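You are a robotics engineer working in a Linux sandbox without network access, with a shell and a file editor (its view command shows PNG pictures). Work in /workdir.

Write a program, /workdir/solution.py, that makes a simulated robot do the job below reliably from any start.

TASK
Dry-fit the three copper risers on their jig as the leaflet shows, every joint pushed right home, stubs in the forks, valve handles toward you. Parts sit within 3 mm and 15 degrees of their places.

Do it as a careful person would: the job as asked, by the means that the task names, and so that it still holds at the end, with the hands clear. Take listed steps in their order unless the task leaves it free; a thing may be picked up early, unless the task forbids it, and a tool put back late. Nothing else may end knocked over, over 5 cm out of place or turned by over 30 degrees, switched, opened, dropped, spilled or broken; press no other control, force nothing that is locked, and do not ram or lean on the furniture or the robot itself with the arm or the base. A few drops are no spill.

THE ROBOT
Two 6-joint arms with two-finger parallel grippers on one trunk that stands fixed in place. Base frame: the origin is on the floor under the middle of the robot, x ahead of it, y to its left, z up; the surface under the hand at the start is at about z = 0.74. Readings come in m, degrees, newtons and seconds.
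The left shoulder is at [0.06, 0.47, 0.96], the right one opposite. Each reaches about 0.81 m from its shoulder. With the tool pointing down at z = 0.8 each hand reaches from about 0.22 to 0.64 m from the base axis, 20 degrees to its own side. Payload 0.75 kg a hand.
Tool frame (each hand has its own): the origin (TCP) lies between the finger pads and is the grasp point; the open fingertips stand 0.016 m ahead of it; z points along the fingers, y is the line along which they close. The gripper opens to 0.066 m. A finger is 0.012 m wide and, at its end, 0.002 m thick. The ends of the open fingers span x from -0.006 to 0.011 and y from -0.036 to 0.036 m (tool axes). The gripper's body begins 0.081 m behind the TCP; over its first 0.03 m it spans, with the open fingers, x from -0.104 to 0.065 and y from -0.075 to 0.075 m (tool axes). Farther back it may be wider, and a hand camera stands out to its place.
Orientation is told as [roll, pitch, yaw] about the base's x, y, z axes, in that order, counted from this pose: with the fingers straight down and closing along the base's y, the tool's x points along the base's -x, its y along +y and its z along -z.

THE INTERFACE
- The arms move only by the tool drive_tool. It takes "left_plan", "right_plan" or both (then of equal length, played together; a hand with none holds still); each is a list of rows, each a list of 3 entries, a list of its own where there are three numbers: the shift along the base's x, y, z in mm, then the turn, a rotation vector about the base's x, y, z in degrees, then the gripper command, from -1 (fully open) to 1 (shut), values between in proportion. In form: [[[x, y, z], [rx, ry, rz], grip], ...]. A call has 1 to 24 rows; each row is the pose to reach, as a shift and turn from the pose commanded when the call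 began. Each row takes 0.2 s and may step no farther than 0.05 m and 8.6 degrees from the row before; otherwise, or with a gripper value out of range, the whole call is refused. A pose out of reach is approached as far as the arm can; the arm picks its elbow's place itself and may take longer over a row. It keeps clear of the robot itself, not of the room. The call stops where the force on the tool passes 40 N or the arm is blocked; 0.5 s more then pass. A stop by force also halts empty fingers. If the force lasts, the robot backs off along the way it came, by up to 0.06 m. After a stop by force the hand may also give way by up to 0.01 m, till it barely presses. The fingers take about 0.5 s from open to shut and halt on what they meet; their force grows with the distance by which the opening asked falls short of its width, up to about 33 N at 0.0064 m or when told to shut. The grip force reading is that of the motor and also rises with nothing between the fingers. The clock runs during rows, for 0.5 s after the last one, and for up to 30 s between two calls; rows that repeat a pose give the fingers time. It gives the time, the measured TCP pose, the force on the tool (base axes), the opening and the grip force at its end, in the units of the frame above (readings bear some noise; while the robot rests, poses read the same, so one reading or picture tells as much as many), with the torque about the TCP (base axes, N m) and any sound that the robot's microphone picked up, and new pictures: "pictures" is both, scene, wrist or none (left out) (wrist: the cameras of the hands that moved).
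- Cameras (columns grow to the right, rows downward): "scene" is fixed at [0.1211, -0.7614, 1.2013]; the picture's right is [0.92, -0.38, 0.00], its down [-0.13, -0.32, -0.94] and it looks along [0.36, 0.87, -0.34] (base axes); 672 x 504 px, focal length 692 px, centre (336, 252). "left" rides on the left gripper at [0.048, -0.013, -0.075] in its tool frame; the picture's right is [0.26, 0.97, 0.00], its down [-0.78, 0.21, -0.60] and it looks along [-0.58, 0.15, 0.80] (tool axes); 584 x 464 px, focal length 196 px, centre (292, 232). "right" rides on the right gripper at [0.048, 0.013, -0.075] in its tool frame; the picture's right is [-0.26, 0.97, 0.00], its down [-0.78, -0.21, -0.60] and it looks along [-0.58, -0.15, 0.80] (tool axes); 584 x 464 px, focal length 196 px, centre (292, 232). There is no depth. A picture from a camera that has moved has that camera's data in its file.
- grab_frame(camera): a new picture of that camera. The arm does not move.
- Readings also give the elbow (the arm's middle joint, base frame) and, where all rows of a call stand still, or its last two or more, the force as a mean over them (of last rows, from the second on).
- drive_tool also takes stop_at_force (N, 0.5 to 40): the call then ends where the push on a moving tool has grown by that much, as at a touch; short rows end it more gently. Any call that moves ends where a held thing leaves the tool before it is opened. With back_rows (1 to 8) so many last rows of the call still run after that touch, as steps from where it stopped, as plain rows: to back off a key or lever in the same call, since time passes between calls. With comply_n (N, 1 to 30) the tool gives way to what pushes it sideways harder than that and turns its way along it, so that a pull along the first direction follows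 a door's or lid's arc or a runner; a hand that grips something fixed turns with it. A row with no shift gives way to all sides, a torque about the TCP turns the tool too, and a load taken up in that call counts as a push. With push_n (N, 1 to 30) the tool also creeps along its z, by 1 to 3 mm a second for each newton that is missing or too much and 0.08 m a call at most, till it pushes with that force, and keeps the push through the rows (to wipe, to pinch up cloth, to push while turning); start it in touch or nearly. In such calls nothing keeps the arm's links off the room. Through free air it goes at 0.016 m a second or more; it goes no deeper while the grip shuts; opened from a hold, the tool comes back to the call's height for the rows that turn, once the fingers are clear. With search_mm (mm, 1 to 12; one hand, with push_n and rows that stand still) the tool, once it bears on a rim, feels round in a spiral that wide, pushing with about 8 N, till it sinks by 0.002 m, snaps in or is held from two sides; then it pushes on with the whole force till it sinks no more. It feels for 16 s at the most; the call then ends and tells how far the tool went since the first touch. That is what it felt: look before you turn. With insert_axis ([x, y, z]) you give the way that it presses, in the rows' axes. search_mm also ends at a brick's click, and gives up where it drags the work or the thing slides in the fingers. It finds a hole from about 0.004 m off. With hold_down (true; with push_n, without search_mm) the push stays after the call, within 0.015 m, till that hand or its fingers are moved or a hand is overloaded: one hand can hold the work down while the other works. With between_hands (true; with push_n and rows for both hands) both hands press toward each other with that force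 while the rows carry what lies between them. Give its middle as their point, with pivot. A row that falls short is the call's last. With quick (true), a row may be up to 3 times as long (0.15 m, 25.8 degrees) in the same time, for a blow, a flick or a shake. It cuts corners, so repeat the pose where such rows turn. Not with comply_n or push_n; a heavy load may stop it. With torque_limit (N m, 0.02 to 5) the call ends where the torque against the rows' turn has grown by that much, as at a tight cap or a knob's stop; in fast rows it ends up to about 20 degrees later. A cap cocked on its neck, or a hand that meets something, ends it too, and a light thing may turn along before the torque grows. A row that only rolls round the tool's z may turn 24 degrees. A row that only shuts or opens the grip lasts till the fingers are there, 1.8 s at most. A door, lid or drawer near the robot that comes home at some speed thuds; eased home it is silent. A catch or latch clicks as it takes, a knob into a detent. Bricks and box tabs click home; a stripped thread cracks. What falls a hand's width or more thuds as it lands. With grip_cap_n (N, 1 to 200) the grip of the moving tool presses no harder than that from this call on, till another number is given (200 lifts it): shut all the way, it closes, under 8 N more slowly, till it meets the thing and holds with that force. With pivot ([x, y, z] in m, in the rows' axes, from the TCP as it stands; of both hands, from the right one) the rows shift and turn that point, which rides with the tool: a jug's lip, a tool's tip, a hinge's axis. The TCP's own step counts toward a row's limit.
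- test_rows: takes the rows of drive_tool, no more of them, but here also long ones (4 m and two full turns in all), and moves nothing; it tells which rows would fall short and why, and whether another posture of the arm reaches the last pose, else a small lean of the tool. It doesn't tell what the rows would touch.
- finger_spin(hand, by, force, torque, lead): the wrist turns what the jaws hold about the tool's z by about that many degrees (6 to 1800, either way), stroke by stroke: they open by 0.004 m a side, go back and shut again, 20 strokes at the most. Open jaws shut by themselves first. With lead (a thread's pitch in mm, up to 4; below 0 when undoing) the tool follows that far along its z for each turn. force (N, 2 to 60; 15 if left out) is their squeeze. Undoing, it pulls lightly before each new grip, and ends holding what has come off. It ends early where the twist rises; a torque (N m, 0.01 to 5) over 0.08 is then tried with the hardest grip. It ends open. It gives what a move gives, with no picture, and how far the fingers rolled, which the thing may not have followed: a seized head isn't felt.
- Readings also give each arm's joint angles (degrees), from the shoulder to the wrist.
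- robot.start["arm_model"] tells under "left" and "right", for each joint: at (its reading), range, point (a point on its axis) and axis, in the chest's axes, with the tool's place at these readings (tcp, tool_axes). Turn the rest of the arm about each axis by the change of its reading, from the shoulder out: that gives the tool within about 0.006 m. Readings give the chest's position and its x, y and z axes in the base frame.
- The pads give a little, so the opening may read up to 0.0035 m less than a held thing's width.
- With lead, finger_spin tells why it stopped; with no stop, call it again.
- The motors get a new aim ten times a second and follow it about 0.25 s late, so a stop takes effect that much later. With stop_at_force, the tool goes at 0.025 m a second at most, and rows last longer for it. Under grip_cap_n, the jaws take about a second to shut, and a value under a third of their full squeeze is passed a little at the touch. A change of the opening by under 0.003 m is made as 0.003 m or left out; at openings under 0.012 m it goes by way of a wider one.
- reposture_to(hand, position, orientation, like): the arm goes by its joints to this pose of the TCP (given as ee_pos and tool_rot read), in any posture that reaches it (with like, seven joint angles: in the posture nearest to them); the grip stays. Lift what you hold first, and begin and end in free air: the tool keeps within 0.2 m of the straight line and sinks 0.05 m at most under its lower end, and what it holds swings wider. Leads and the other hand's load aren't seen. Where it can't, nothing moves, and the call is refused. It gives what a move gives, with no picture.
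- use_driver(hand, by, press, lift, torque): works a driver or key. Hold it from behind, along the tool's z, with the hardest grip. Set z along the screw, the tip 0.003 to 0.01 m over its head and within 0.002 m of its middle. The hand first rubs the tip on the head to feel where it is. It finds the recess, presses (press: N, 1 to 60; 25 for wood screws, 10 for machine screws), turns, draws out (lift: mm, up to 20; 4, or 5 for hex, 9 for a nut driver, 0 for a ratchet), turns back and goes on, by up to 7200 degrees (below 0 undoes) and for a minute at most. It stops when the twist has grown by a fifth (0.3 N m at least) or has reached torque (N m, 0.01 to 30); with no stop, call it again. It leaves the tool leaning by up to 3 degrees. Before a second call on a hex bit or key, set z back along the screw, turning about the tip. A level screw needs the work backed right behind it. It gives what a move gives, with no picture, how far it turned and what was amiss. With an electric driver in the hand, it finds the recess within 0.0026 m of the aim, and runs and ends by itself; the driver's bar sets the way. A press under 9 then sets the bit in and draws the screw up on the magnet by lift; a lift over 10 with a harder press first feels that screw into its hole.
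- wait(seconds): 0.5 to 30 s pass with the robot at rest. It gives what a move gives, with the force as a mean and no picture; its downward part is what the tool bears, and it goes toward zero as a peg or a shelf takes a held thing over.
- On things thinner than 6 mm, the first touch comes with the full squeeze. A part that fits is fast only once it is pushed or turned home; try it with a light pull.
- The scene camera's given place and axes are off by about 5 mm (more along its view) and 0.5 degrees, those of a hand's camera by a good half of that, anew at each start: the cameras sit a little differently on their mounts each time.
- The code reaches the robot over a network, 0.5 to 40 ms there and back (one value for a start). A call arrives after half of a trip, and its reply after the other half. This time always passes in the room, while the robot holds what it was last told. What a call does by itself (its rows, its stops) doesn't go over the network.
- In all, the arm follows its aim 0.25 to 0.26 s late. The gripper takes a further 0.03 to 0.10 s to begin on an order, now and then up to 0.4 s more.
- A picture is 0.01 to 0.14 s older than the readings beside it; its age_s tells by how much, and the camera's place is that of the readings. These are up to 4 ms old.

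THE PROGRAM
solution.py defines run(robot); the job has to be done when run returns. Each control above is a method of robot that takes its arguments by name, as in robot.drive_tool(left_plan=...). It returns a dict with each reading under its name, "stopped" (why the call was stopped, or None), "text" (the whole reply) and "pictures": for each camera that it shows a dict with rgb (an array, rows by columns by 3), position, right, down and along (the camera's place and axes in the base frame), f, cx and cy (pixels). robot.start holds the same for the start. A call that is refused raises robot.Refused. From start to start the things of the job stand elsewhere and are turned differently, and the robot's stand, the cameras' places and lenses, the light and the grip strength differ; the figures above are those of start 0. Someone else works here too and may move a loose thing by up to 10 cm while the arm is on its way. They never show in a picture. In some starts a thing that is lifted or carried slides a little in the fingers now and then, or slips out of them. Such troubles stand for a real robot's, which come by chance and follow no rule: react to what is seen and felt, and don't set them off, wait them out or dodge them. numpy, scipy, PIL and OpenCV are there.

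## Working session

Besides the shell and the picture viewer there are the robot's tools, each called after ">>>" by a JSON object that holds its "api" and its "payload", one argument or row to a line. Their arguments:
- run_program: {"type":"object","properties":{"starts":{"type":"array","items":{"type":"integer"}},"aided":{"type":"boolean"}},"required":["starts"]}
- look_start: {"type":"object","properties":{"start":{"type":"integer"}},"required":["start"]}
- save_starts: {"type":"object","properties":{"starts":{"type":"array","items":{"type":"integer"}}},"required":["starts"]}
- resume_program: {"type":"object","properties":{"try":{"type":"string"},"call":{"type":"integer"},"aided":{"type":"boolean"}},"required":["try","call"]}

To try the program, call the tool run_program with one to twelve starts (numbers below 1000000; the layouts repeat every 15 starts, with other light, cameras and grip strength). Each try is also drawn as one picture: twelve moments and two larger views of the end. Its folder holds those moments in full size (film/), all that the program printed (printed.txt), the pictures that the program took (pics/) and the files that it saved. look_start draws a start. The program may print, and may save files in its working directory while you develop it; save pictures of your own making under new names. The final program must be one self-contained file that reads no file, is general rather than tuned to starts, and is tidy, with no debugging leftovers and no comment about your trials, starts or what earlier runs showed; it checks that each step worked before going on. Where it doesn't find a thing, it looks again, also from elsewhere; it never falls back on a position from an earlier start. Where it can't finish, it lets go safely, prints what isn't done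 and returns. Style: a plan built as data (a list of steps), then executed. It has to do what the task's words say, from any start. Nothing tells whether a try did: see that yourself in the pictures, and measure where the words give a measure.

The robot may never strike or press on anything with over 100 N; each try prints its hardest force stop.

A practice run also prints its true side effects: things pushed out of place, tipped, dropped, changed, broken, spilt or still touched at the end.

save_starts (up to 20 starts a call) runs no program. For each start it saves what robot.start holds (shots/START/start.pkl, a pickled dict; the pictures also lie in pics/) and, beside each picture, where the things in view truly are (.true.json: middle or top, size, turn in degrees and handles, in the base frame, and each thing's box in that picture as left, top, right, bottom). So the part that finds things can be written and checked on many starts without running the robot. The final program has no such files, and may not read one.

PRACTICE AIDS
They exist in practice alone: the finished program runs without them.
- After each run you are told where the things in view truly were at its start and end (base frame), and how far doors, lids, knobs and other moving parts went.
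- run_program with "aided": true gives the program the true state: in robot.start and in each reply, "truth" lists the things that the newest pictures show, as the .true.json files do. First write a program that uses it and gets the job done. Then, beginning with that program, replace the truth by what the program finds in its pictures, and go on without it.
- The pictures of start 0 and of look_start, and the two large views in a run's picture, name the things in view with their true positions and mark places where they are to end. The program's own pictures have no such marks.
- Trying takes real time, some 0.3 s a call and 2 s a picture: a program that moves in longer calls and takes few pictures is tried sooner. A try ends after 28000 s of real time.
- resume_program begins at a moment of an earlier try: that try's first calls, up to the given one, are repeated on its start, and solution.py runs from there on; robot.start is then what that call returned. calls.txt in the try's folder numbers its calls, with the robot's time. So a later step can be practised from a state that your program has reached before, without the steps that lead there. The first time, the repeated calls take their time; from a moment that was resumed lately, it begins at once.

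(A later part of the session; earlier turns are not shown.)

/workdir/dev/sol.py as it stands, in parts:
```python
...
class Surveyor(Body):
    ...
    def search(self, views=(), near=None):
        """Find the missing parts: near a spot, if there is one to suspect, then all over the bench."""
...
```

```bash
cd /workdir; cat > tmp/pecks.py <<'EOF'
import glob,re,collections,sys
C=collections.defaultdict(list)
for f in sorted(glob.glob('runs/0[45]*/exp.txt')):
    if int(f[5:8])<44: continue
    n=0
    for l in open(f):
        if '  meas' in l: n+=1
        m=re.search(r'== mount (\w+) (.*?) ->',l)
        if m: C[m.group(2)].append((n,f[5:-8],m.group(1))); n=0
for k,v in C.items():
    print(k,len(v),sorted(x[0] for x in v)[::max(1,len(v)//12)],sorted(v)[-4:])
EOF
python3 tmp/pecks.py; grep -n "mount cold long" runs/050_start79/exp.txt; awk '/mount cold long/{f=1} f{print}' runs/050_start79/exp.txt | head -70 | cut -c1-210
```

```text
medium tube 71 [4, 4, 4, 4, 4, 4, 4, 4, 4, 4, 4, 4, 5, 6, 45] [(7, '044_start39', 'cold'), (11, '050_start79', 'cold'), (43, '048_start64', 'cold'), (45, '044_start39', 'cold')]
tee 45 [4, 4, 4, 4, 4, 4, 4, 4, 4, 4, 4, 4, 4, 4, 6] [(5, '050_start82', 'cold'), (6, '048_start73', 'cold'), (8, '044_start41', 'hot'), (12, '048_start73', 'hot')]
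elbow 22 [4, 4, 4, 4, 4, 4, 4, 4, 4, 4, 4, 4, 4, 4, 4, 4, 4, 4, 4, 5, 5, 6] [(4, '050_start82', 'return'), (5, '048_start69', 'return'), (5, '050_start84', 'return'), (6, '050_start86', 'return')]
long tube 62 [4, 4, 4, 4, 4, 4, 4, 4, 6, 6, 8, 10, 21] [(13, '048_start69', 'return'), (16, '048_start63', 'return'), (21, '050_start82', 'return'), (24, '050_start79', 'hot')]
cap 54 [2, 4, 4, 4, 4, 4, 4, 4, 4, 6, 6, 6, 8, 16] [(11, '048_start73', 'cold'), (15, '050_start78', 'hot'), (16, '044_start36', 'return'), (21, '045_start53', 'hot')]
short tube 34 [4, 4, 4, 4, 4, 4, 4, 4, 4, 4, 4, 4, 4, 6, 6, 6, 6] [(6, '048_start70', 'cold'), (6, '050_start82', 'cold'), (6, '050_start84', 'cold'), (9, '044_start41', 'hot')]
blue valve 17 [4, 4, 4, 4, 4, 4, 4, 4, 4, 4, 4, 4, 4, 4, 5, 5, 6] [(4, '050_start86', 'cold'), (5, '045_start45', 'cold'), (5, '050_start84', 'cold'), (6, '044_start36', 'cold')]
red valve 17 [4, 4, 4, 4, 4, 4, 4, 4, 4, 4, 4, 4, 4, 4, 4, 5, 6] [(4, '050_start84', 'hot'), (4, '050_start86', 'hot'), (5, '048_start73', 'hot'), (6, '045_start53', 'hot')]
arrester 34 [4, 4, 4, 4, 4, 4, 4, 4, 4, 4, 4, 4, 5, 6, 6, 8, 9] [(8, '050_start84', 'hot'), (9, '044_start36', 'hot'), (9, '045_start45', 'hot'), (14, '044_start27', 'hot')]
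173:[460 1416s] == mount cold long tube -> [] clock 1046 cpu 154 mem 528
[460 1416s] == mount cold long tube -> [] clock 1046 cpu 154 mem 528
[460 1423s] take long tube@[-137, -187] R c7.4 hold[0, 0, 89] d12 az-87/t0/r-180 > az-40/t0/r-0
[465 1440s]   sight True 0.71 [-0.3  0.1 -0.1] [-0. -0.  0.] [ 467.8 -183.1  745. ] long(458,-186,748 t90 y3)
[468 1446s]   width 0.0147
[475 1461s]   set down
[475 1462s] take long tube@[-190, -60] L c6.0 hold[0, 0, 54] d12 az-40/t20/r180 > az-16/t21/r162
[480 1472s]   sight True 0.80 [-0.3  0.3  0.8] [ 0.  0. -0.] [414.8 -56.3 745.6] long(406,-59,748 t90 y-131)
[485 1480s]   width 0.0147
[488 1489s]   watch d155 axis74 own66
[490 1491s]   meas [19.5  1.6 19.6] tilt 2 0.69 0.71 bias [-0.6  0.2  0.4] slip [-1.  -0.3  1.4] [ 0. -0. -0.] tee[0.5 -0.1 -0.4|0 -0 -1] medi(595,80,800 t0 y12) tee(587,80,845 t0 y-90) long(517,81,865 t90 y-91
[492 1496s]      hover [16.7  1.1]
[494 1500s]      hover [16.   0.2]
[496 1502s]   meas [ 0.3 -0.2 15.6] tilt 0 0.70 0.72 bias [-0.7  0.3  0.6] slip [-0.7 -0.2  1. ] [ 0.  0. -0.] tee[0.3 0.0 -0.4|-1 0 -1] medi(595,80,800 t0 y12) tee(587,80,845 t0 y-90) long(520,79,847 t92 y-94)
[496 1502s]      hover [15.6  0.3]
[497 1505s]      push to 7.0 0.5N -> 8.8 aside 0.7 [-9.0, 6.3, 1.5]
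[499 1507s]   meas [-0.1 -0.2 11.8] tilt 1 0.69 0.74 bias [-0.5  0.2  0.4] slip [-0.7 -0.2  0.6] [ 0.  1. -0.] tee[3.1 0.1 -0.3|-2 2 1] medi(596,80,801 t2 y12) tee(590,80,845 t1 y-90) long(526,79,847 t92 y-93)
[500 1512s]      hover [16.1  0.9]
[502 1513s]   meas [ 0.7  0.9 16.3] tilt 0 0.70 0.73 bias [-0.8  0.1  0.5] slip [-0.7 -0.1  0.7] [0. 0. 0.] tee[0.7 -0.2 -0.3|-0 -0 -1] medi(595,80,800 t0 y12) tee(587,80,845 t0 y-90) long(519,80,847 t92 y-94)
[502 1513s]      hover [16.3  1.1]
[503 1516s]      push to 7.4 0.5N -> 9.5 aside 0.4 [-7.6, 4.9, 3.0]
[505 1518s]   meas [-0.4 -0.2 12. ] tilt 0 0.68 0.73 bias [-0.5  0.4  0.3] slip [-0.7 -0.2  0.4] [ 0.  1. -0.] tee[2.7 0.1 -0.2|-2 1 1] medi(596,80,801 t2 y12) tee(589,80,845 t1 y-89) long(526,79,846 t92 y-94)
[506 1521s]      hover [15.3  1.1]
[508 1523s]   meas [-0.1  0.5 15.5] tilt 1 0.69 0.72 bias [-0.4  0.3  0.2] slip [-0.6 -0.1  0.6] [ 0.  1. -0.] tee[0.6 0.4 -0.6|-1 0 0] medi(595,80,800 t0 y12) tee(587,80,845 t0 y-89) long(520,80,846 t91 y-93)
[508 1523s]      hover [15.5  0.3]
[509 1526s]      push to 7.3 0.5N -> 10.2 aside 1.2 [-5.9, 4.5, 2.9]
[511 1528s]   meas [-0.2 -0.  11.8] tilt 1 0.72 0.73 bias [-0.6  0.4  0.3] slip [-0.2 -0.1 -0.7] [ 0.  2. -0.] tee[2.3 0.4 -0.2|-2 1 1] medi(596,80,801 t2 y12) tee(589,80,845 t0 y-89) long(526,79,846 t91 y-92)
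[513 1535s]      hover [15.3  0.2]
[514 1541s]   watch d138 axis86 own76
[516 1543s]   meas [-1.1 -0.4 14.8] tilt 1 0.73 0.80 bias [-0.6  0.3  0.5] slip [-0.3  0.  -0.3] [0. 2. 0.] tee[0.2 0.5 -0.2|-1 0 0] medi(595,80,800 t0 y12) tee(587,80,845 t0 y-90) long(520,79,846 t92 y-94)
[516 1544s]      hover [14.8  1.2]
[517 1547s]      push to 7.0 0.5N -> 8.7 aside 1.6 [3.8, -4.4, 1.6]
[519 1548s]   meas [-0.9 -0.1 11.5] tilt 1 0.71 0.75 bias [-0.4  0.4  0.1] slip [-0.1 -0.  -1.3] [-0.  3. -0.] tee[2.8 0.5 0.1|-2 2 1] medi(596,80,801 t2 y12) tee(589,80,845 t1 y-90) long(527,79,846 t91 y-91)
[521 1554s]      hover [15.6  0.5]
[523 1556s]   meas [ 1.5  0.2 15.3] tilt 1 0.72 0.75 bias [-0.6  0.3  0.4] slip [ 0.3 -0.1 -2.2] [ 0.  4. -0.] tee[0.1 0.6 -0.4|-1 1 1] medi(595,80,800 t0 y12) tee(587,80,845 t0 y-90) long(520,79,847 t91 y-91)
[524 1558s]      hover [18.2  1. ]
[525 1560s]      push to 6.8 0.5N -> 9.1 aside 1.0 [-8.1, 5.3, 2.4]
[527 1562s]   meas [-0.5 -0.1 11.4] tilt 1 0.73 0.75 bias [-0.5  0.3  0.4] slip [ 0.3 -0.1 -2.4] [0. 4. 0.] tee[2.4 0.3 -0.1|-2 0 1] medi(596,80,801 t2 y12) tee(589,80,845 t0 y-89) long(526,79,846 t91 y-93)
[528 1565s]      hover [16.7  1. ]
[530 1567s]   meas [-0.1  1.2 16.7] tilt 0 0.74 0.79 bias [-0.5  0.1  0.5] slip [ 0.5 -0.1 -2.9] [0. 5. 0.] tee[0.1 0.5 -0.5|-1 1 2] medi(595,80,800 t0 y12) tee(587,80,845 t0 y-89) long(518,80,847 t92 y-93)
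[530 1567s]      hover [16.8  0.9]
[531 1569s]      push to 6.8 0.5N -> 9.0 aside 1.0 [-1.5, 0.2, 4.6]
[533 1571s]   meas [-1.1 -0.3 12.1] tilt 0 0.73 0.75 bias [-0.4  0.1  0.3] slip [ 0.4 -0.  -3. ] [0. 5. 0.] tee[2.9 0.3 -0.0|-1 1 2] medi(596,80,801 t2 y12) tee(589,80,845 t1 y-89) long(526,79,846 t91 y-93)
[535 1575s]      hover [16.3  0.3]
[537 1577s]   meas [ 0.4  0.2 16.1] tilt 0 0.74 0.78 bias [-0.7 -0.1  0.6] slip [ 0.6 -0.  -3.3] [0. 5. 0.] tee[0.2 0.4 -0.4|-1 1 1] medi(595,80,800 t0 y12) tee(587,80,845 t0 y-89) long(519,79,847 t92 y-94)
[537 1577s]      hover [16.1  0.4]
[538 1579s]      push to 7.0 0.5N -> 8.1 aside 1.2 [-0.8, 0.1, 4.5]
[540 1592s]   watch d173 axis7 own61
[542 1594s]   meas [ 1.9 -0.  12.2] tilt 3 0.76 0.73 bias [-0.5  0.1  0.5] slip [ 1.1 -0.3 -7. ] [ 0.  9. -1.] tee[3.9 -0.1 0.1|-1 -1 -1] medi(596,80,801 t3 y11) long(527,79,845 t89 y-87) tee(590,80,846 t2 y-89
[544 1598s]      hover [17.3  0.6]
[546 1599s]   meas [-0.6 -0.  17.6] tilt 1 0.79 0.76 bias [-0.7  0.3  0.3] slip [ 1.  -0.3 -5.8] [-0.  8. -1.] tee[0.6 0.2 -0.1|0 -0 0] medi(595,80,800 t0 y11) tee(587,80,845 t0 y-89) long(518,80,847 t93 y-97)
[546 1599s]      hover [17.6  0.8]
[547 1602s]      push to 7.3 0.5N -> 9.0 aside 2.1 [-0.3, 0.1, 3.4]
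[549 1604s]   meas [ 0.7  0.1 12.5] tilt 2 0.75 0.75 bias [-0.5  0.2  0.3] slip [ 1.7 -0.5 -9. ] [ 0. 11. -1.] tee[3.9 -0.1 0.4|-1 1 -0] medi(596,80,801 t3 y11) long(527,79,845 t90 y-91) tee(591,80,846 t2 y-89)
[550 1606s]      hover [15.4  0.9]
[552 1608s]   meas [-0.8  0.6 15.5] tilt 1 0.79 0.73 bias [-0.7  0.3  0.2] slip [ 1.4 -0.4 -7.7] [-0. 10. -1.] tee[0.5 0.2 -0.1|0 -0 1] medi(595,80,800 t0 y11) tee(587,80,845 t0 y-89) long(520,80,846 t93 y-96)
[552 1608s]      hover [15.5  0.9]
[553 1611s]      push to 7.3 0.5N -> 9.5 aside 1.6 [-4.8, 2.5, 3.3]
[555 1612s]   meas [ 0.2  0.2 11.5] tilt 2 0.81 0.71 bias [-0.7  0.1  0.3] slip [ 1.9 -0.5 -9.9] [ 0. 12. -1.] tee[2.7 -0.0 0.3|0 0 1] medi(596,80,801 t2 y11) tee(589,80,845 t0 y-89) long(526,80,846 t91 y-92)
[557 1619s]      hover [15.9  0.7]
[559 1621s]   meas [ 1.   0.4 16.3] tilt 2 0.83 0.73 bias [-0.4  0.2  0.4] slip [  1.8  -0.3 -11.7] [-0. 14. -1.] tee[0.4 0.4 -0.1|1 -0 1] medi(595,80,800 t0 y11) tee(587,80,845 t0 y-90) long(520,80,846 t90 y-8
[561 1626s] RECOVER the long tube of the hot riser does not go in ['work', 'mount', 'fasten']
[567 1642s]   set down
[567 1642s] == recovered, missing [] clock 1229 cpu 174 mem 528
[575 1668s]   fault None 0.65 0.68 medi[0.1 0.3 -0.0|1 -0 -0] tee[0.4 -0.1 0.1|1 0 0] rel 0.1 medi(595,80,800 t0 y11) tee(587,80,845 t0 y-90)
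[575 1668s] == review hot tee -> [] clock 1258 cpu 176 mem 528
[575 1671s] take long tube@[-240, 210] L c7.8 hold[0, 0, 54] d12 az60/t20/r0 > az-16/t21/r-18
[580 1684s]   sight True 0.75 [0.9 0.1 0.3] [ 0. -0. -1.] [363.4 213.6 744.1] long(356,210,748 t90 y-31)
[584 1694s]   width 0.0147
[586 1703s]   watch d170 axis76 own73
[588 1705s]   meas [23.5  0.2 20.7] tilt 1 0.65 0.75 bias [-0.2  0.1 -0.1] slip [ 0.9 -0.3  0.9] [0. 0. 0.] tee[0.4 -0.4 -0.2|-1 0 -1] medi(595,80,800 t0 y11) tee(587,80,845 t0 y-90) long(516,80,869 t90 y-92)
```

```bash
cd /workdir; ls runs/050_start78 | grep -v jpg | grep -v "^cp"; cat runs/050_start78/printed.txt | cut -c1-1500 | head -30; grep -E "TROUBLE|DONE|Traceback" tmp/gh/a.txt tmp/gh/b.txt | cut -c1-200
```

```text
calls.txt
exp.txt
film
film.png
fits
log.pkl
pics
printed.txt
solution.py
undone 0 []
```

```bash
cd /workdir; cat tmp/drops.py
```

```text
import pickle,sys,glob,os,re,numpy as np
for d in sorted(glob.glob('runs/0[345]*_*')):
    if not os.path.exists(d+'/log.pkl') or not os.path.exists(d+'/exp.txt'): continue
    E=open(d+'/exp.txt').read()
    if 'left the tool' not in E and 'slipped' not in E: continue
    try: L=pickle.load(open(d+'/log.pkl','rb'))
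    except Exception as e: continue
    m=re.search(r'survey jig \[ *([-\d.]+) +([-\d.]+)',E)
    if not m: continue
    j=np.array([round((float(m[1])-545)/50)*50+545,round(float(m[2])/50)*50,740])
    for i,(n,k,r) in enumerate(L):
        if n=='drive_tool' and 'left the tool' in (r.get('stopped') or ''):
            side='left' if 'left' in r['stopped'].split('(')[1][:6] else 'right'
            if not L[i-1][2].get('truth'): continue
            A={ (q):t for q,t in enumerate(L[i-1][2]['truth'])}; B=L[min(i+3,len(L)-1)][2].get('truth',[])
            p0=np.array(L[i-1][2].get(side+'_ee_pos',[0,0,0])); p=np.array(r[side+'_ee_pos'])*1e3-j
            a=[t for t in A.values() if not any(t['name']==u['name'] and np.linalg.norm(np.subtract(t['centre'],u['centre']))<.002 for u in B)]
            b=[t for t in B if not any(t['name']==u['name'] and np.linalg.norm(np.subtract(t['centre'],u['centre']))<.002 for u in A.values())]
            f=lambda t:f"{t['name'][:12]}{(np.array(t['centre'])*1e3-j).round().astype(int).tolist()}t{t['tilt']}y{t['yaw']:.0f}"
            w=next((x[2][side+'_width'] for x in L[i-1::-1] if side+'_width' in x[2]),0)
            print(d[5:],i+1,r['stopped'][8:24],'w',w,r[side+'_width'],'tcp',p.round().astype(int).tolist(),'rot',r[side+'_tool_rot'],'\n     ',[f(t) for t in a],'->',[f(t) for t in b])
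```

```bash
cd /workdir; sed -n '1,3p;200,204p' runs/050_start78/calls.txt | cut -c1-600; ls runs/050_start78/pics | head -5; ls runs/050_start78/pics | wc -l; cat runs/050_start78/pics/$(ls runs/050_start78/pics | grep json | sed -n 50p); du -sh runs; df -h . | tail -1
```

```text
1 4.6 s drive_tool
2 8.6 s drive_tool
3 8.6 s grab_frame
200 453.4 s drive_tool
201 453.4 s grab_frame
202 453.5 s grab_frame
203 456.1 s drive_tool
204 457.9 s drive_tool
000_left.json
000_left.png
000_right.json
000_right.png
000_scene.json
580
{"position": [0.5247, 0.1209, 0.8464], "right": [0.9426, 0.2974, -0.1521], "down": [0.2013, -0.1421, 0.9692], "along": [0.2665, -0.9441, -0.1939], "f": 195.9, "cx": 292.0, "cy": 232.0, "age_s": 0.09}11G	runs
/dev/vda        252G   13G   70G  15% /
```

```bash
cd /workdir; cat src/f_plan.py src/d_vision.py
```

```text
# ---------------------------------------------------------------- planning

BERTHS = (28 * MM, 15 * MM, 15 * MM, 8 * MM)
GAPE, ROOM = 11 * MM, 2.5 * MM
BACK_OFF = 40 * MM
CLEARING, DETOUR = 9, 4


def route(arm, goal, things, berth):
    """Postures that lead to the goal and give the things a berth, found on a random road map; or None."""
    ends = np.array([arm.q, goal])
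    tips, opening = arm.pose(ends)[:, :3, 3], max(arm.width, 0)
    at_ends = arm.movers(ends, opening)
    touched = [thing for thing in things if clearance(at_ends, [thing], MM).min() < 0]
    groups = [[thing for thing in things if thing not in touched]] + [[thing] for thing in touched]
    leeways = [clearance(at_ends, group, berth) - 1.5 * MM for group in groups]

    def sound(q):
        """Near the ends the berth narrows to what it is there."""
        movers, gain = arm.movers(q, opening), 0.15 * norm(arm.pose(q)[:, None, :3, 3] - tips)
        return np.all([clearance(movers, group, berth) >= (leeway + gain).min(1).clip(max=berth - 2 * MM)
                       for group, leeway in zip(groups, leeways)], axis=0)

    def between(a, b):
        travel = norm(np.diff(arm.pose(np.linspace(a, b, 6))[:, :3, 3], axis=0)).sum() + 0.12 * np.abs(b - a)[3:].max()
        return np.linspace(a, b, int(travel / (9 * MM)) + 2)[1:]

    @cache
    def is_open(*edge):
        return sound(between(*nodes[list(edge)])).all()

    nodes = ends
    if is_open(0, 1):
        return between(*ends)
    share = np.clip(RNG.uniform(-0.4, 1.4, (300, 1)), 0, 1)
    share = np.clip(share + RNG.normal(size=(300, 6)) * share * (1 - share), 0, 1)
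    T = arm.pose(ends[0] + share * (ends[1] - ends[0]))
    up, back, inward = RNG.uniform(-0.3, 1, (3, 300, 1)).clip(0) ** 2 * np.array([0.24, 0.14, 0.18])[:, None, None]
    nodes = arm.solve(shift(up * Z - back * T[:, :3, 2] + inward * unit(arm.shoulder - T[:, :3, 3]) * (1, 1, 0)) @ T)
    nodes = np.vstack([nodes[np.isfinite(strain(nodes)) & (up + back + inward > 15 * MM)[:, 0]], PARK])
    nodes = np.vstack([ends, nodes[sound(nodes)]])
    lengths = norm((nodes[:, None] - nodes) * (0.5, 0.5, 0.35, 0.15, 0.2, 0.1)) ** 2 + 0.08 ** 2
    for _ in range(120):
        previous, path = dijkstra(lengths, indices=1, return_predecessors=True)[1], [0]
        if previous[0] < 0:
            break
        while path[-1] != 1:
            path.append(previous[path[-1]])
        shut = [edge for edge in zip(path, path[1:]) if not is_open(*edge)]
        for a, b in shut:
            lengths[a, b] = lengths[b, a] = 0
            lengths[[a, b]] *= 1.1
        if not shut:
            legs = []
            while len(path) > 1:
                far = next(i for i in range(len(path) - 1, 0, -1) if is_open(path[0], path[i]))
                legs.append(between(nodes[path[0]], nodes[path[far]]))
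                path = path[far:]
            return np.vstack(legs)
    return None


class Station:
    """Where a part is taken or left: the poses it may have there, each at a cost, and the shifts of its way in and out.

    `fixed` things must not be touched; `movable` ones can be cleared away first, at a price.
    `snags` are arms and tool frames that have led to trouble.
    `care` prices a graze, and a stretched arm, which is less exact.
    `dip` lets the lower finger of a hand that leans sideways reach the bench before the jaws are shut.
    """

    def __init__(self, kind, poses, way, bench, fixed, movable, snags, costs=0.0, care=0, dip=0):
        self.kind, self.poses, self.way, self.bench, self.fixed, self.movable = kind, poses, way, bench, fixed, movable
        self.snags, self.costs, self.care, self.dip, self.tables = snags, costs + np.zeros(len(poses)), care, dip, {}

    def tools(self, grasps, poses):
        """Tool frames and the jaws' openings, for pairs of grasp and pose numbers."""
        return self.poses[poses] @ self.kind.grasps.tool[grasps], self.kind.grasps.width[grasps] + GAPE

    def stops(self, grasps, poses):
        """The same on the whole way in and out."""
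        T, openings = self.tools(grasps, poses)
        frames = [T @ shift(-back * BACK_OFF * Z) for back in (0, 0.4, 1)] + [shift(offset) @ T for offset in self.way]
        return np.vstack(frames), np.concatenate([openings] * 3 + [openings - GAPE] * len(self.way))

    @cached_property
    def pairs(self):
        """The pairs of grasp and pose that keep the hand off the bench, their tool frames and their costs."""
        upward = self.kind.grasps.tool[:, :3, 2] @ self.poses[:, 2, :3].T
        grasps, poses = np.nonzero(upward < 0.35)
        T, openings = self.tools(grasps, poses)
        height = lowest(inv(self.bench) @ T, openings)
        keep = height > -self.dip * np.abs(T[:, 2, 1])
        costs = self.costs[poses] + 2 * np.clip(1 - height / (4 * MM), 0, None) ** 2
        return grasps[keep], poses[keep], T[keep], costs[keep]

    def table(self, arm):
        """Cost of each grasp at each pose, by reach alone at first, and which have been checked for room."""
        if arm not in self.tables:
            grasps, poses, T, costs = self.pairs
            for tool in (tool for owner, tool in self.snags if owner is arm):
                costs = costs + 4 * np.exp(-(((T - tool)[:, :3] / (0.7, 0.7, 0.7, 40 * MM)) ** 2).sum((1, 2)))
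            near = norm(T[:, :3, 3] - HAND * T[:, :3, 2] - arm.shoulder) < UPPER + FORE
            cost = np.full((len(self.kind.grasps), len(self.poses)), np.inf)
            q = arm.solve(T[near])
            cost[grasps[near], poses[near]] = costs[near] + strain(q) + self.care * (25 * DEG / (q[:, 2] - CRANK)) ** 2
            self.tables[arm] = cost, np.zeros(cost.shape, bool)
        return self.tables[arm]

    def check(self, arm, grasps):
        """Add the cost of the way and of tight room to the best poses of some grasps."""
        cost, checked = self.table(arm)
        grasps, poses = np.repeat(grasps, min(3, len(self.poses))), np.argsort(cost[grasps], 1, "stable")[:, :3].ravel()
        fresh = ~checked[grasps, poses] & np.isfinite(cost[grasps, poses])
        grasps, poses = grasps[fresh], poses[fresh]
        if fresh.any():
            T, openings = self.stops(grasps, poses)
            q = arm.solve(T)
            strains, movers = strain(q).reshape(-1, len(grasps)), arm.movers(np.nan_to_num(q), openings, False)
            cost[grasps, poses] += strains.max(0) - strains[0] + 6 * np.clip(np.nan_to_num(
                np.ptp(q.reshape(-1, len(grasps), 6), axis=0).max(1)) - 35 * DEG, 0, None)
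            for things, least, price in ((self.fixed, -2 * MM, np.inf), (self.movable, ROOM, CLEARING)):
                room = clearance(movers, things, 7 * MM).reshape(-1, len(grasps)).min(0)
                tight = 5 * (1 - room / (7 * MM)) ** 3 + 2 * self.care * (room < 0)
                cost[grasps, poses] += np.where(room > least, tight, price)
            checked[grasps, poses] = True


class Visit:
    """A hand's call at a station: the part's pose, the tool's frame, the jaws' opening, its sweep and what lies in it."""

    def __init__(self, station, arm, grasp, pose):
        pair = np.array([grasp]), np.array([pose])
        (self.tool,), (self.opening,) = station.tools(*pair)
        T, openings = station.stops(*pair)
        movers = arm.movers(arm.solve(T), openings, False)
        self.pose, self.way = station.poses[pose], station.way
        self.sweep = np.vstack([placed(frames[:, None], shape.bunches.mean(1)).reshape(-1, 3) for shape, frames in movers])
        self.blockers = [thing for thing in station.movable if clearance(movers, [thing], 2 * ROOM).min() <= ROOM]


Move = namedtuple("Move", "cost arm grasp visits")


def bound(arms, stations, merit):
    return min((merit + sum(station.table(arm)[0].min(1) for station in stations)).min() for arm in arms)


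def choose_grasp(arms, stations, merit, limit=np.inf):
    """The cheapest arm and grasp that serve all the stations, if cheaper than the limit."""
    best = None
    for arm in sorted(arms, key=lambda arm: bound([arm], stations, merit)):
        tables = [station.table(arm) for station in stations]
        while True:
            total = merit + sum(cost.min(1) for cost, _ in tables)
            order = np.argsort(total)[:min(16, (total < limit).sum())]
            if not len(order):
                break
            grasp = order[0]
            poses = [cost[grasp].argmin() for cost, _ in tables]
            unchecked = [station for station, (_, checked), pose in zip(stations, tables, poses) if not checked[grasp, pose]]
            if not unchecked:
                visits = [Visit(station, arm, grasp, pose) for station, pose in zip(stations, poses)]
                limit, best = total[grasp], Move(total[grasp], arm, grasp, visits)
                break
            unchecked[0].check(arm, order)
    return best


def viewpoints(arm, probes, things, screens, taste, distances, count=50000):
    """Postures from which the camera sees the probes well, the best first. `taste` prices the directions toward the eye."""
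    spot, lens = probes.mean(0), twisted(arm.lens, arm.mount)
    way, far = unit(RNG.normal(size=(count, 3))), np.exp(RNG.uniform(*np.log(distances), count))
    eyes = spot + way * far[:, None]
    R = leaning(*RNG.uniform((-180, 0, -180), (180, 105, 180), (count, 3)).T * DEG)
    sight = lens[:3, :3] @ unit(np.c_[RNG.uniform(-0.8, 0.8, count), RNG.uniform(-0.8, 0.2, count), np.ones(count)]).T
    R = swing((R @ sight.T[..., None])[..., 0], -way) @ R
    T = frame(R, eyes - R @ lens[:3, 3])
    q = arm.solve(T)
    cost = strain(q) + taste(way) + (far / distances[0]) ** 2 + 0.15 * norm(np.nan_to_num(q) - arm.q)
    order, found = np.argsort(cost)[:np.isfinite(cost).sum()], []
    for batch in np.array_split(order[:1500], 10) + np.array_split(order[1500::5], 10):
        if not len(batch) or len(found) > 3 and cost[batch[0]] > min(found)[0]:
            break
        room = clearance(arm.movers(q[batch], arm.width), things, 25 * MM)
        batch, room = batch[room > 10 * MM], room[room > 10 * MM]
        local = placed(inv(T[batch])[:, None], probes)
        unseen = (hidden(probes + 0 * local, eyes[batch, None], screens)
                  | hidden(local, lens[:3, 3], fingers(arm.width), 3 * MM)
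                  | (np.abs(project(lens, 1, local)) > (1.3, 1.05)).any(-1))
        found += zip(cost[batch] + 8 * unseen.mean(1) + (1 - room / (25 * MM)) ** 2, batch)
    return [q[i] for _, i in sorted(found)[:4]]


# ---------------------------------------------------------------- pictures

CELL, GRAIN = 2.5 * MM, 0.45 * MM
TONES = np.float32([[0.2, 1.6, 0.5], [0.2, -1.6, 0.5], [0.2, 0, -1]])


def project(T, focus, points):
    """Where a camera at T sees points, in pixels from the picture's centre."""
    local = placed(inv(T), points)
    return focus * local[..., :2] / np.maximum(local[..., 2:], 1e-4)


def sample(image, pixels):
    flat = pixels.reshape(-1, 2).astype(np.float32)
    padded = np.pad(flat, ((0, -len(flat) % 1024), (0, 0))).reshape(-1, 1024, 2)
    values = cv2.remap(image, padded, None, cv2.INTER_LINEAR, borderMode=cv2.BORDER_REPLICATE)
    return values.reshape(-1, *image.shape[2:])[:len(flat)].reshape(pixels.shape[:-1] + image.shape[2:])


class View:
    """A hand camera's picture, where it was taken from, and the parts of the robot that stood in it."""

    def __init__(self, picture, arm, other):
        self.rgb, self.focus, self.centre = picture["rgb"], picture["f"], np.array([picture["cx"], picture["cy"]]) - 0.5
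        self.arm, self.counted, self.T = arm, arm.counted, arm.camera()
        self.screens = arm.things()[1:3] + other.things()

    @cached_property
    def colours(self):
        return cv2.GaussianBlur(self.rgb.astype(np.float32), (0, 0), 0.6) + 20

    @property
    def tones(self):
        return np.log(self.colours) @ TONES

    @property
    def eye(self):
        return self.T[:3, 3]

    def pixels(self, points):
        return project(self.T, self.focus, points) + self.centre

    def frames(self, points):
        return (np.abs(project(self.T, self.focus, points)) < self.centre - 4).all(-1)

    def covered(self, things):
        """The pixels that show these things."""
        mask = np.zeros(self.rgb.shape[:2], np.uint8)
        for thing in things:
            for solid in thing.shape.solids:
                corners = apply(thing.T, solid.corners)
                if (apply(inv(self.T), corners)[:, 2] > 5 * MM).all():
                    cv2.fillConvexPoly(mask, cv2.convexHull(self.pixels(corners).clip(-3e4, 3e4).astype(np.int32)), 1)
        return mask

    @cached_property
    def unscreened(self):
        return 1 - cv2.dilate(self.covered(self.screens), np.ones((7, 7)))

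    def mat_share(self, part):
        """How much of a part's place in the picture has the green of the bare mat."""
        _, redness, warmth = (np.log(self.colours[self.covered([part]) * self.unscreened > 0]) @ TONES).T
        return ((redness < -0.15) & (warmth > -0.25)).sum() / (len(redness) + 20)

    def like_most(self, mask, near, far):
        """How much each pixel is like the usual colour within a mask."""
        if mask.sum() < 200:
            return np.zeros(mask.shape, np.float32)
        tones = self.tones
        apart = norm((tones - np.median(tones[mask][::7], axis=0)) * np.float32([0.2, 1, 1]))
        return np.clip((far - apart) / (far - near), 0, 1) * self.unscreened

    def from_above(self, image, T, size):
        """An image of this view, thrown on a chart of `size` cells in the xy plane of T."""
        K = np.array([[self.focus, 0, self.centre[0]], [0, self.focus, self.centre[1]], [0, 0, 1]])
        H = K @ (inv(self.T) @ T)[:3, [1, 0, 3]] * (CELL, CELL, 1)
        ahead = H[2, 0] * np.arange(size[1]) + H[2, 1] * np.arange(size[0])[:, None] + H[2, 2] > 0.02
        return ahead * cv2.warpPerspective(np.float32(image), H, size[::-1], flags=cv2.INTER_LINEAR | cv2.WARP_INVERSE_MAP)

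    def edges(self, thing, things, reach, step):
        """Search across a thing's visible outline, in steps of a pixel or, close up, of GRAIN.

        Gives the outline's points, their steps per metre, and the offsets and strengths of the edges near them.
        """
        points, directions = thing.shape.outline(thing.T, self.eye, step)
        seen = self.frames(points)
        for screens, grow in (([thing], -0.25 * MM), (self.screens, 1.5 * MM), ([t for t in things if t is not thing], 0)):
            if seen.any():
                seen[seen] = ~hidden(points[seen], self.eye, screens, grow)
        if seen.sum() < 3:
            return None
        points, at = points[seen], self.pixels(points[seen])
        along = unit(self.pixels(points + 1e-4 * directions[seen]) - at)
        across = along[:, ::-1] * (1, -1)
        gain = np.stack([((self.pixels(points + 1e-4 * e) - at) * across).sum(1) / 1e-4 for e in np.eye(3)], 1)
        coarse = np.maximum(norm(gain) * GRAIN, 1)[:, None]
        steps, across, gain = np.arange(-reach - 1, reach + 1.25, 0.5), across * coarse, gain / coarse
        line = at[:, None] + steps[:, None] * across[:, None]
        colours = sum(sample(self.colours, line + k * along[:, None]) for k in (-1, 0, 1)) / 3
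        slope = norm((colours[:, 2:] - colours[:, :-2]) / uniform_filter1d(colours, 17, 1, mode="nearest")[:, 1:-1] @ TONES)
        before, here, after = slope[:, :-2], slope[:, 1:-1], slope[:, 2:]
        peak = (here >= before) & (here > after)
        offsets = steps[2:-2] + peak * 0.25 * (before - after) / np.minimum(before - 2 * here + after, -1e-6)
        return points, gain, offsets, peak * here ** 2 / (here ** 2 + 0.06 ** 2)


def spread(axes, mm, degrees, lever=(0, 0, 0)):
    """Root of a frame's covariance: shifts along and turns about the axes, through a point at `lever` from it."""
    root = block_diag(axes * np.multiply(mm, MM), axes * np.multiply(degrees, DEG))
    root[:3, 3:] = np.cross(lever, root[3:, 3:].T).T
    return root


def fit(views, things, loose, landmarks=(), shaky=(1, 0.25), reach=15):
    """Move the loose things (each with its spread), and the views a little, till outlines lie on edges.

    Tells for each loose thing the share of its outline that was found.
    """
    movers = list(loose) + views
    roots = list(loose.values()) + [spread(np.eye(3), *shaky)] * len(views)
    starts, state = [m.T for m in movers], np.zeros(6 * len(movers))
    slots = {m: slice(6 * i, 6 * i + 6) for i, m in enumerate(movers)}
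    for span in (reach, 4):
        rows = []
        for view, thing in itertools.product(views, [*loose, *landmarks]):
            found = view.edges(thing, things, span, (1.5 if thing in loose else 4) * MM)
            if found:
                points, gain, offsets, weights = found
                J = np.zeros((len(points), len(state)))
                for m, sign in ((view, -1), (thing, 1)):
                    if m in slots:
                        J[:, slots[m]] = sign * np.c_[gain, np.cross(points - m.T[:3, 3], gain)] @ roots[movers.index(m)]
                number = movers.index(thing) if thing in loose else -1
                rows.append((J, offsets, weights, np.full(len(J), number), [view] * len(J)))
        if not rows:
            return dict.fromkeys(loose, 0)
        J, offsets, weights, owner, seer = map(np.concatenate, zip(*rows))

        def relax(step, use, part, blurs):
            j, o, w, step = J[use], offsets[use], weights[use], step.copy()
            for blur in blurs:
                misses = o - (j @ step)[:, None]
                pull = w * np.exp(-0.5 * (misses / blur) ** 2)
                total = pull.sum(1)
                scaled = j[:, part].T * (0.5 / (total + 0.2))
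                H = (scaled * total) @ j[:, part] + np.eye(len(scaled))
                step[part] += np.linalg.solve(H, scaled @ (pull * misses).sum(1) - (state + step)[part])
            return np.log1p(5 * total.clip(max=1)).sum() - ((state + step)[part] ** 2).sum(), step, total

        cameras = slice(6 * len(loose), None)
        step = relax(0 * state, owner < 0, cameras, (2, 2, 1.5, 1.5, 1, 1) if span == reach else (1,))[1]
        for i, thing in enumerate(loose if span == reach else ()):
            use, shifts = owner == i, np.arange(-span, span + 0.1, 0.25)
            use &= use.cumsum() % (use.sum() // 1000 + 1) == 0
            merit = np.log1p(5 * (weights[use, :, None] * np.exp(-0.3 * (offsets[use, :, None] - shifts) ** 2)).max(1))
            for trusted in (None, *views) if len(views) == 2 else (None,):
                j = J[use & (seer == trusted)][:, slots[thing]]
                guesses, scatter = np.tile(step, (1200, 1)), np.linalg.cholesky(np.linalg.inv(np.eye(6) + 0.1 * j.T @ j))
                guesses[1:, slots[thing]] += 1.4 * RNG.normal(size=(1199, 6)) @ scatter.T
                at = np.clip(np.rint((guesses @ J[use].T + span) * 4), 0, len(shifts) - 1).astype(int)
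                score = merit[np.arange(use.sum()), at].sum(1) - (guesses ** 2).sum(1)
                step = max((relax(guess, use, slots[thing], (1.5, 1.5, 1, 1, 0.8, 0.8, 0.8))
                            for guess in [step, *guesses[np.argsort(-score)[:8]]]), key=lambda result: result[0])[1]
        _, step, total = relax(step, owner > -2, slice(None), (1, 1, 0.8, 0.8, 0.7, 0.7))
        state = state + step
        for m, start, root in zip(movers, starts, roots):
            m.T = twisted(start, root @ state[slots[m]])
    return {thing: total[owner == i].clip(max=1).sum() / ((owner == i).sum() + 5) for i, thing in enumerate(loose)}
```

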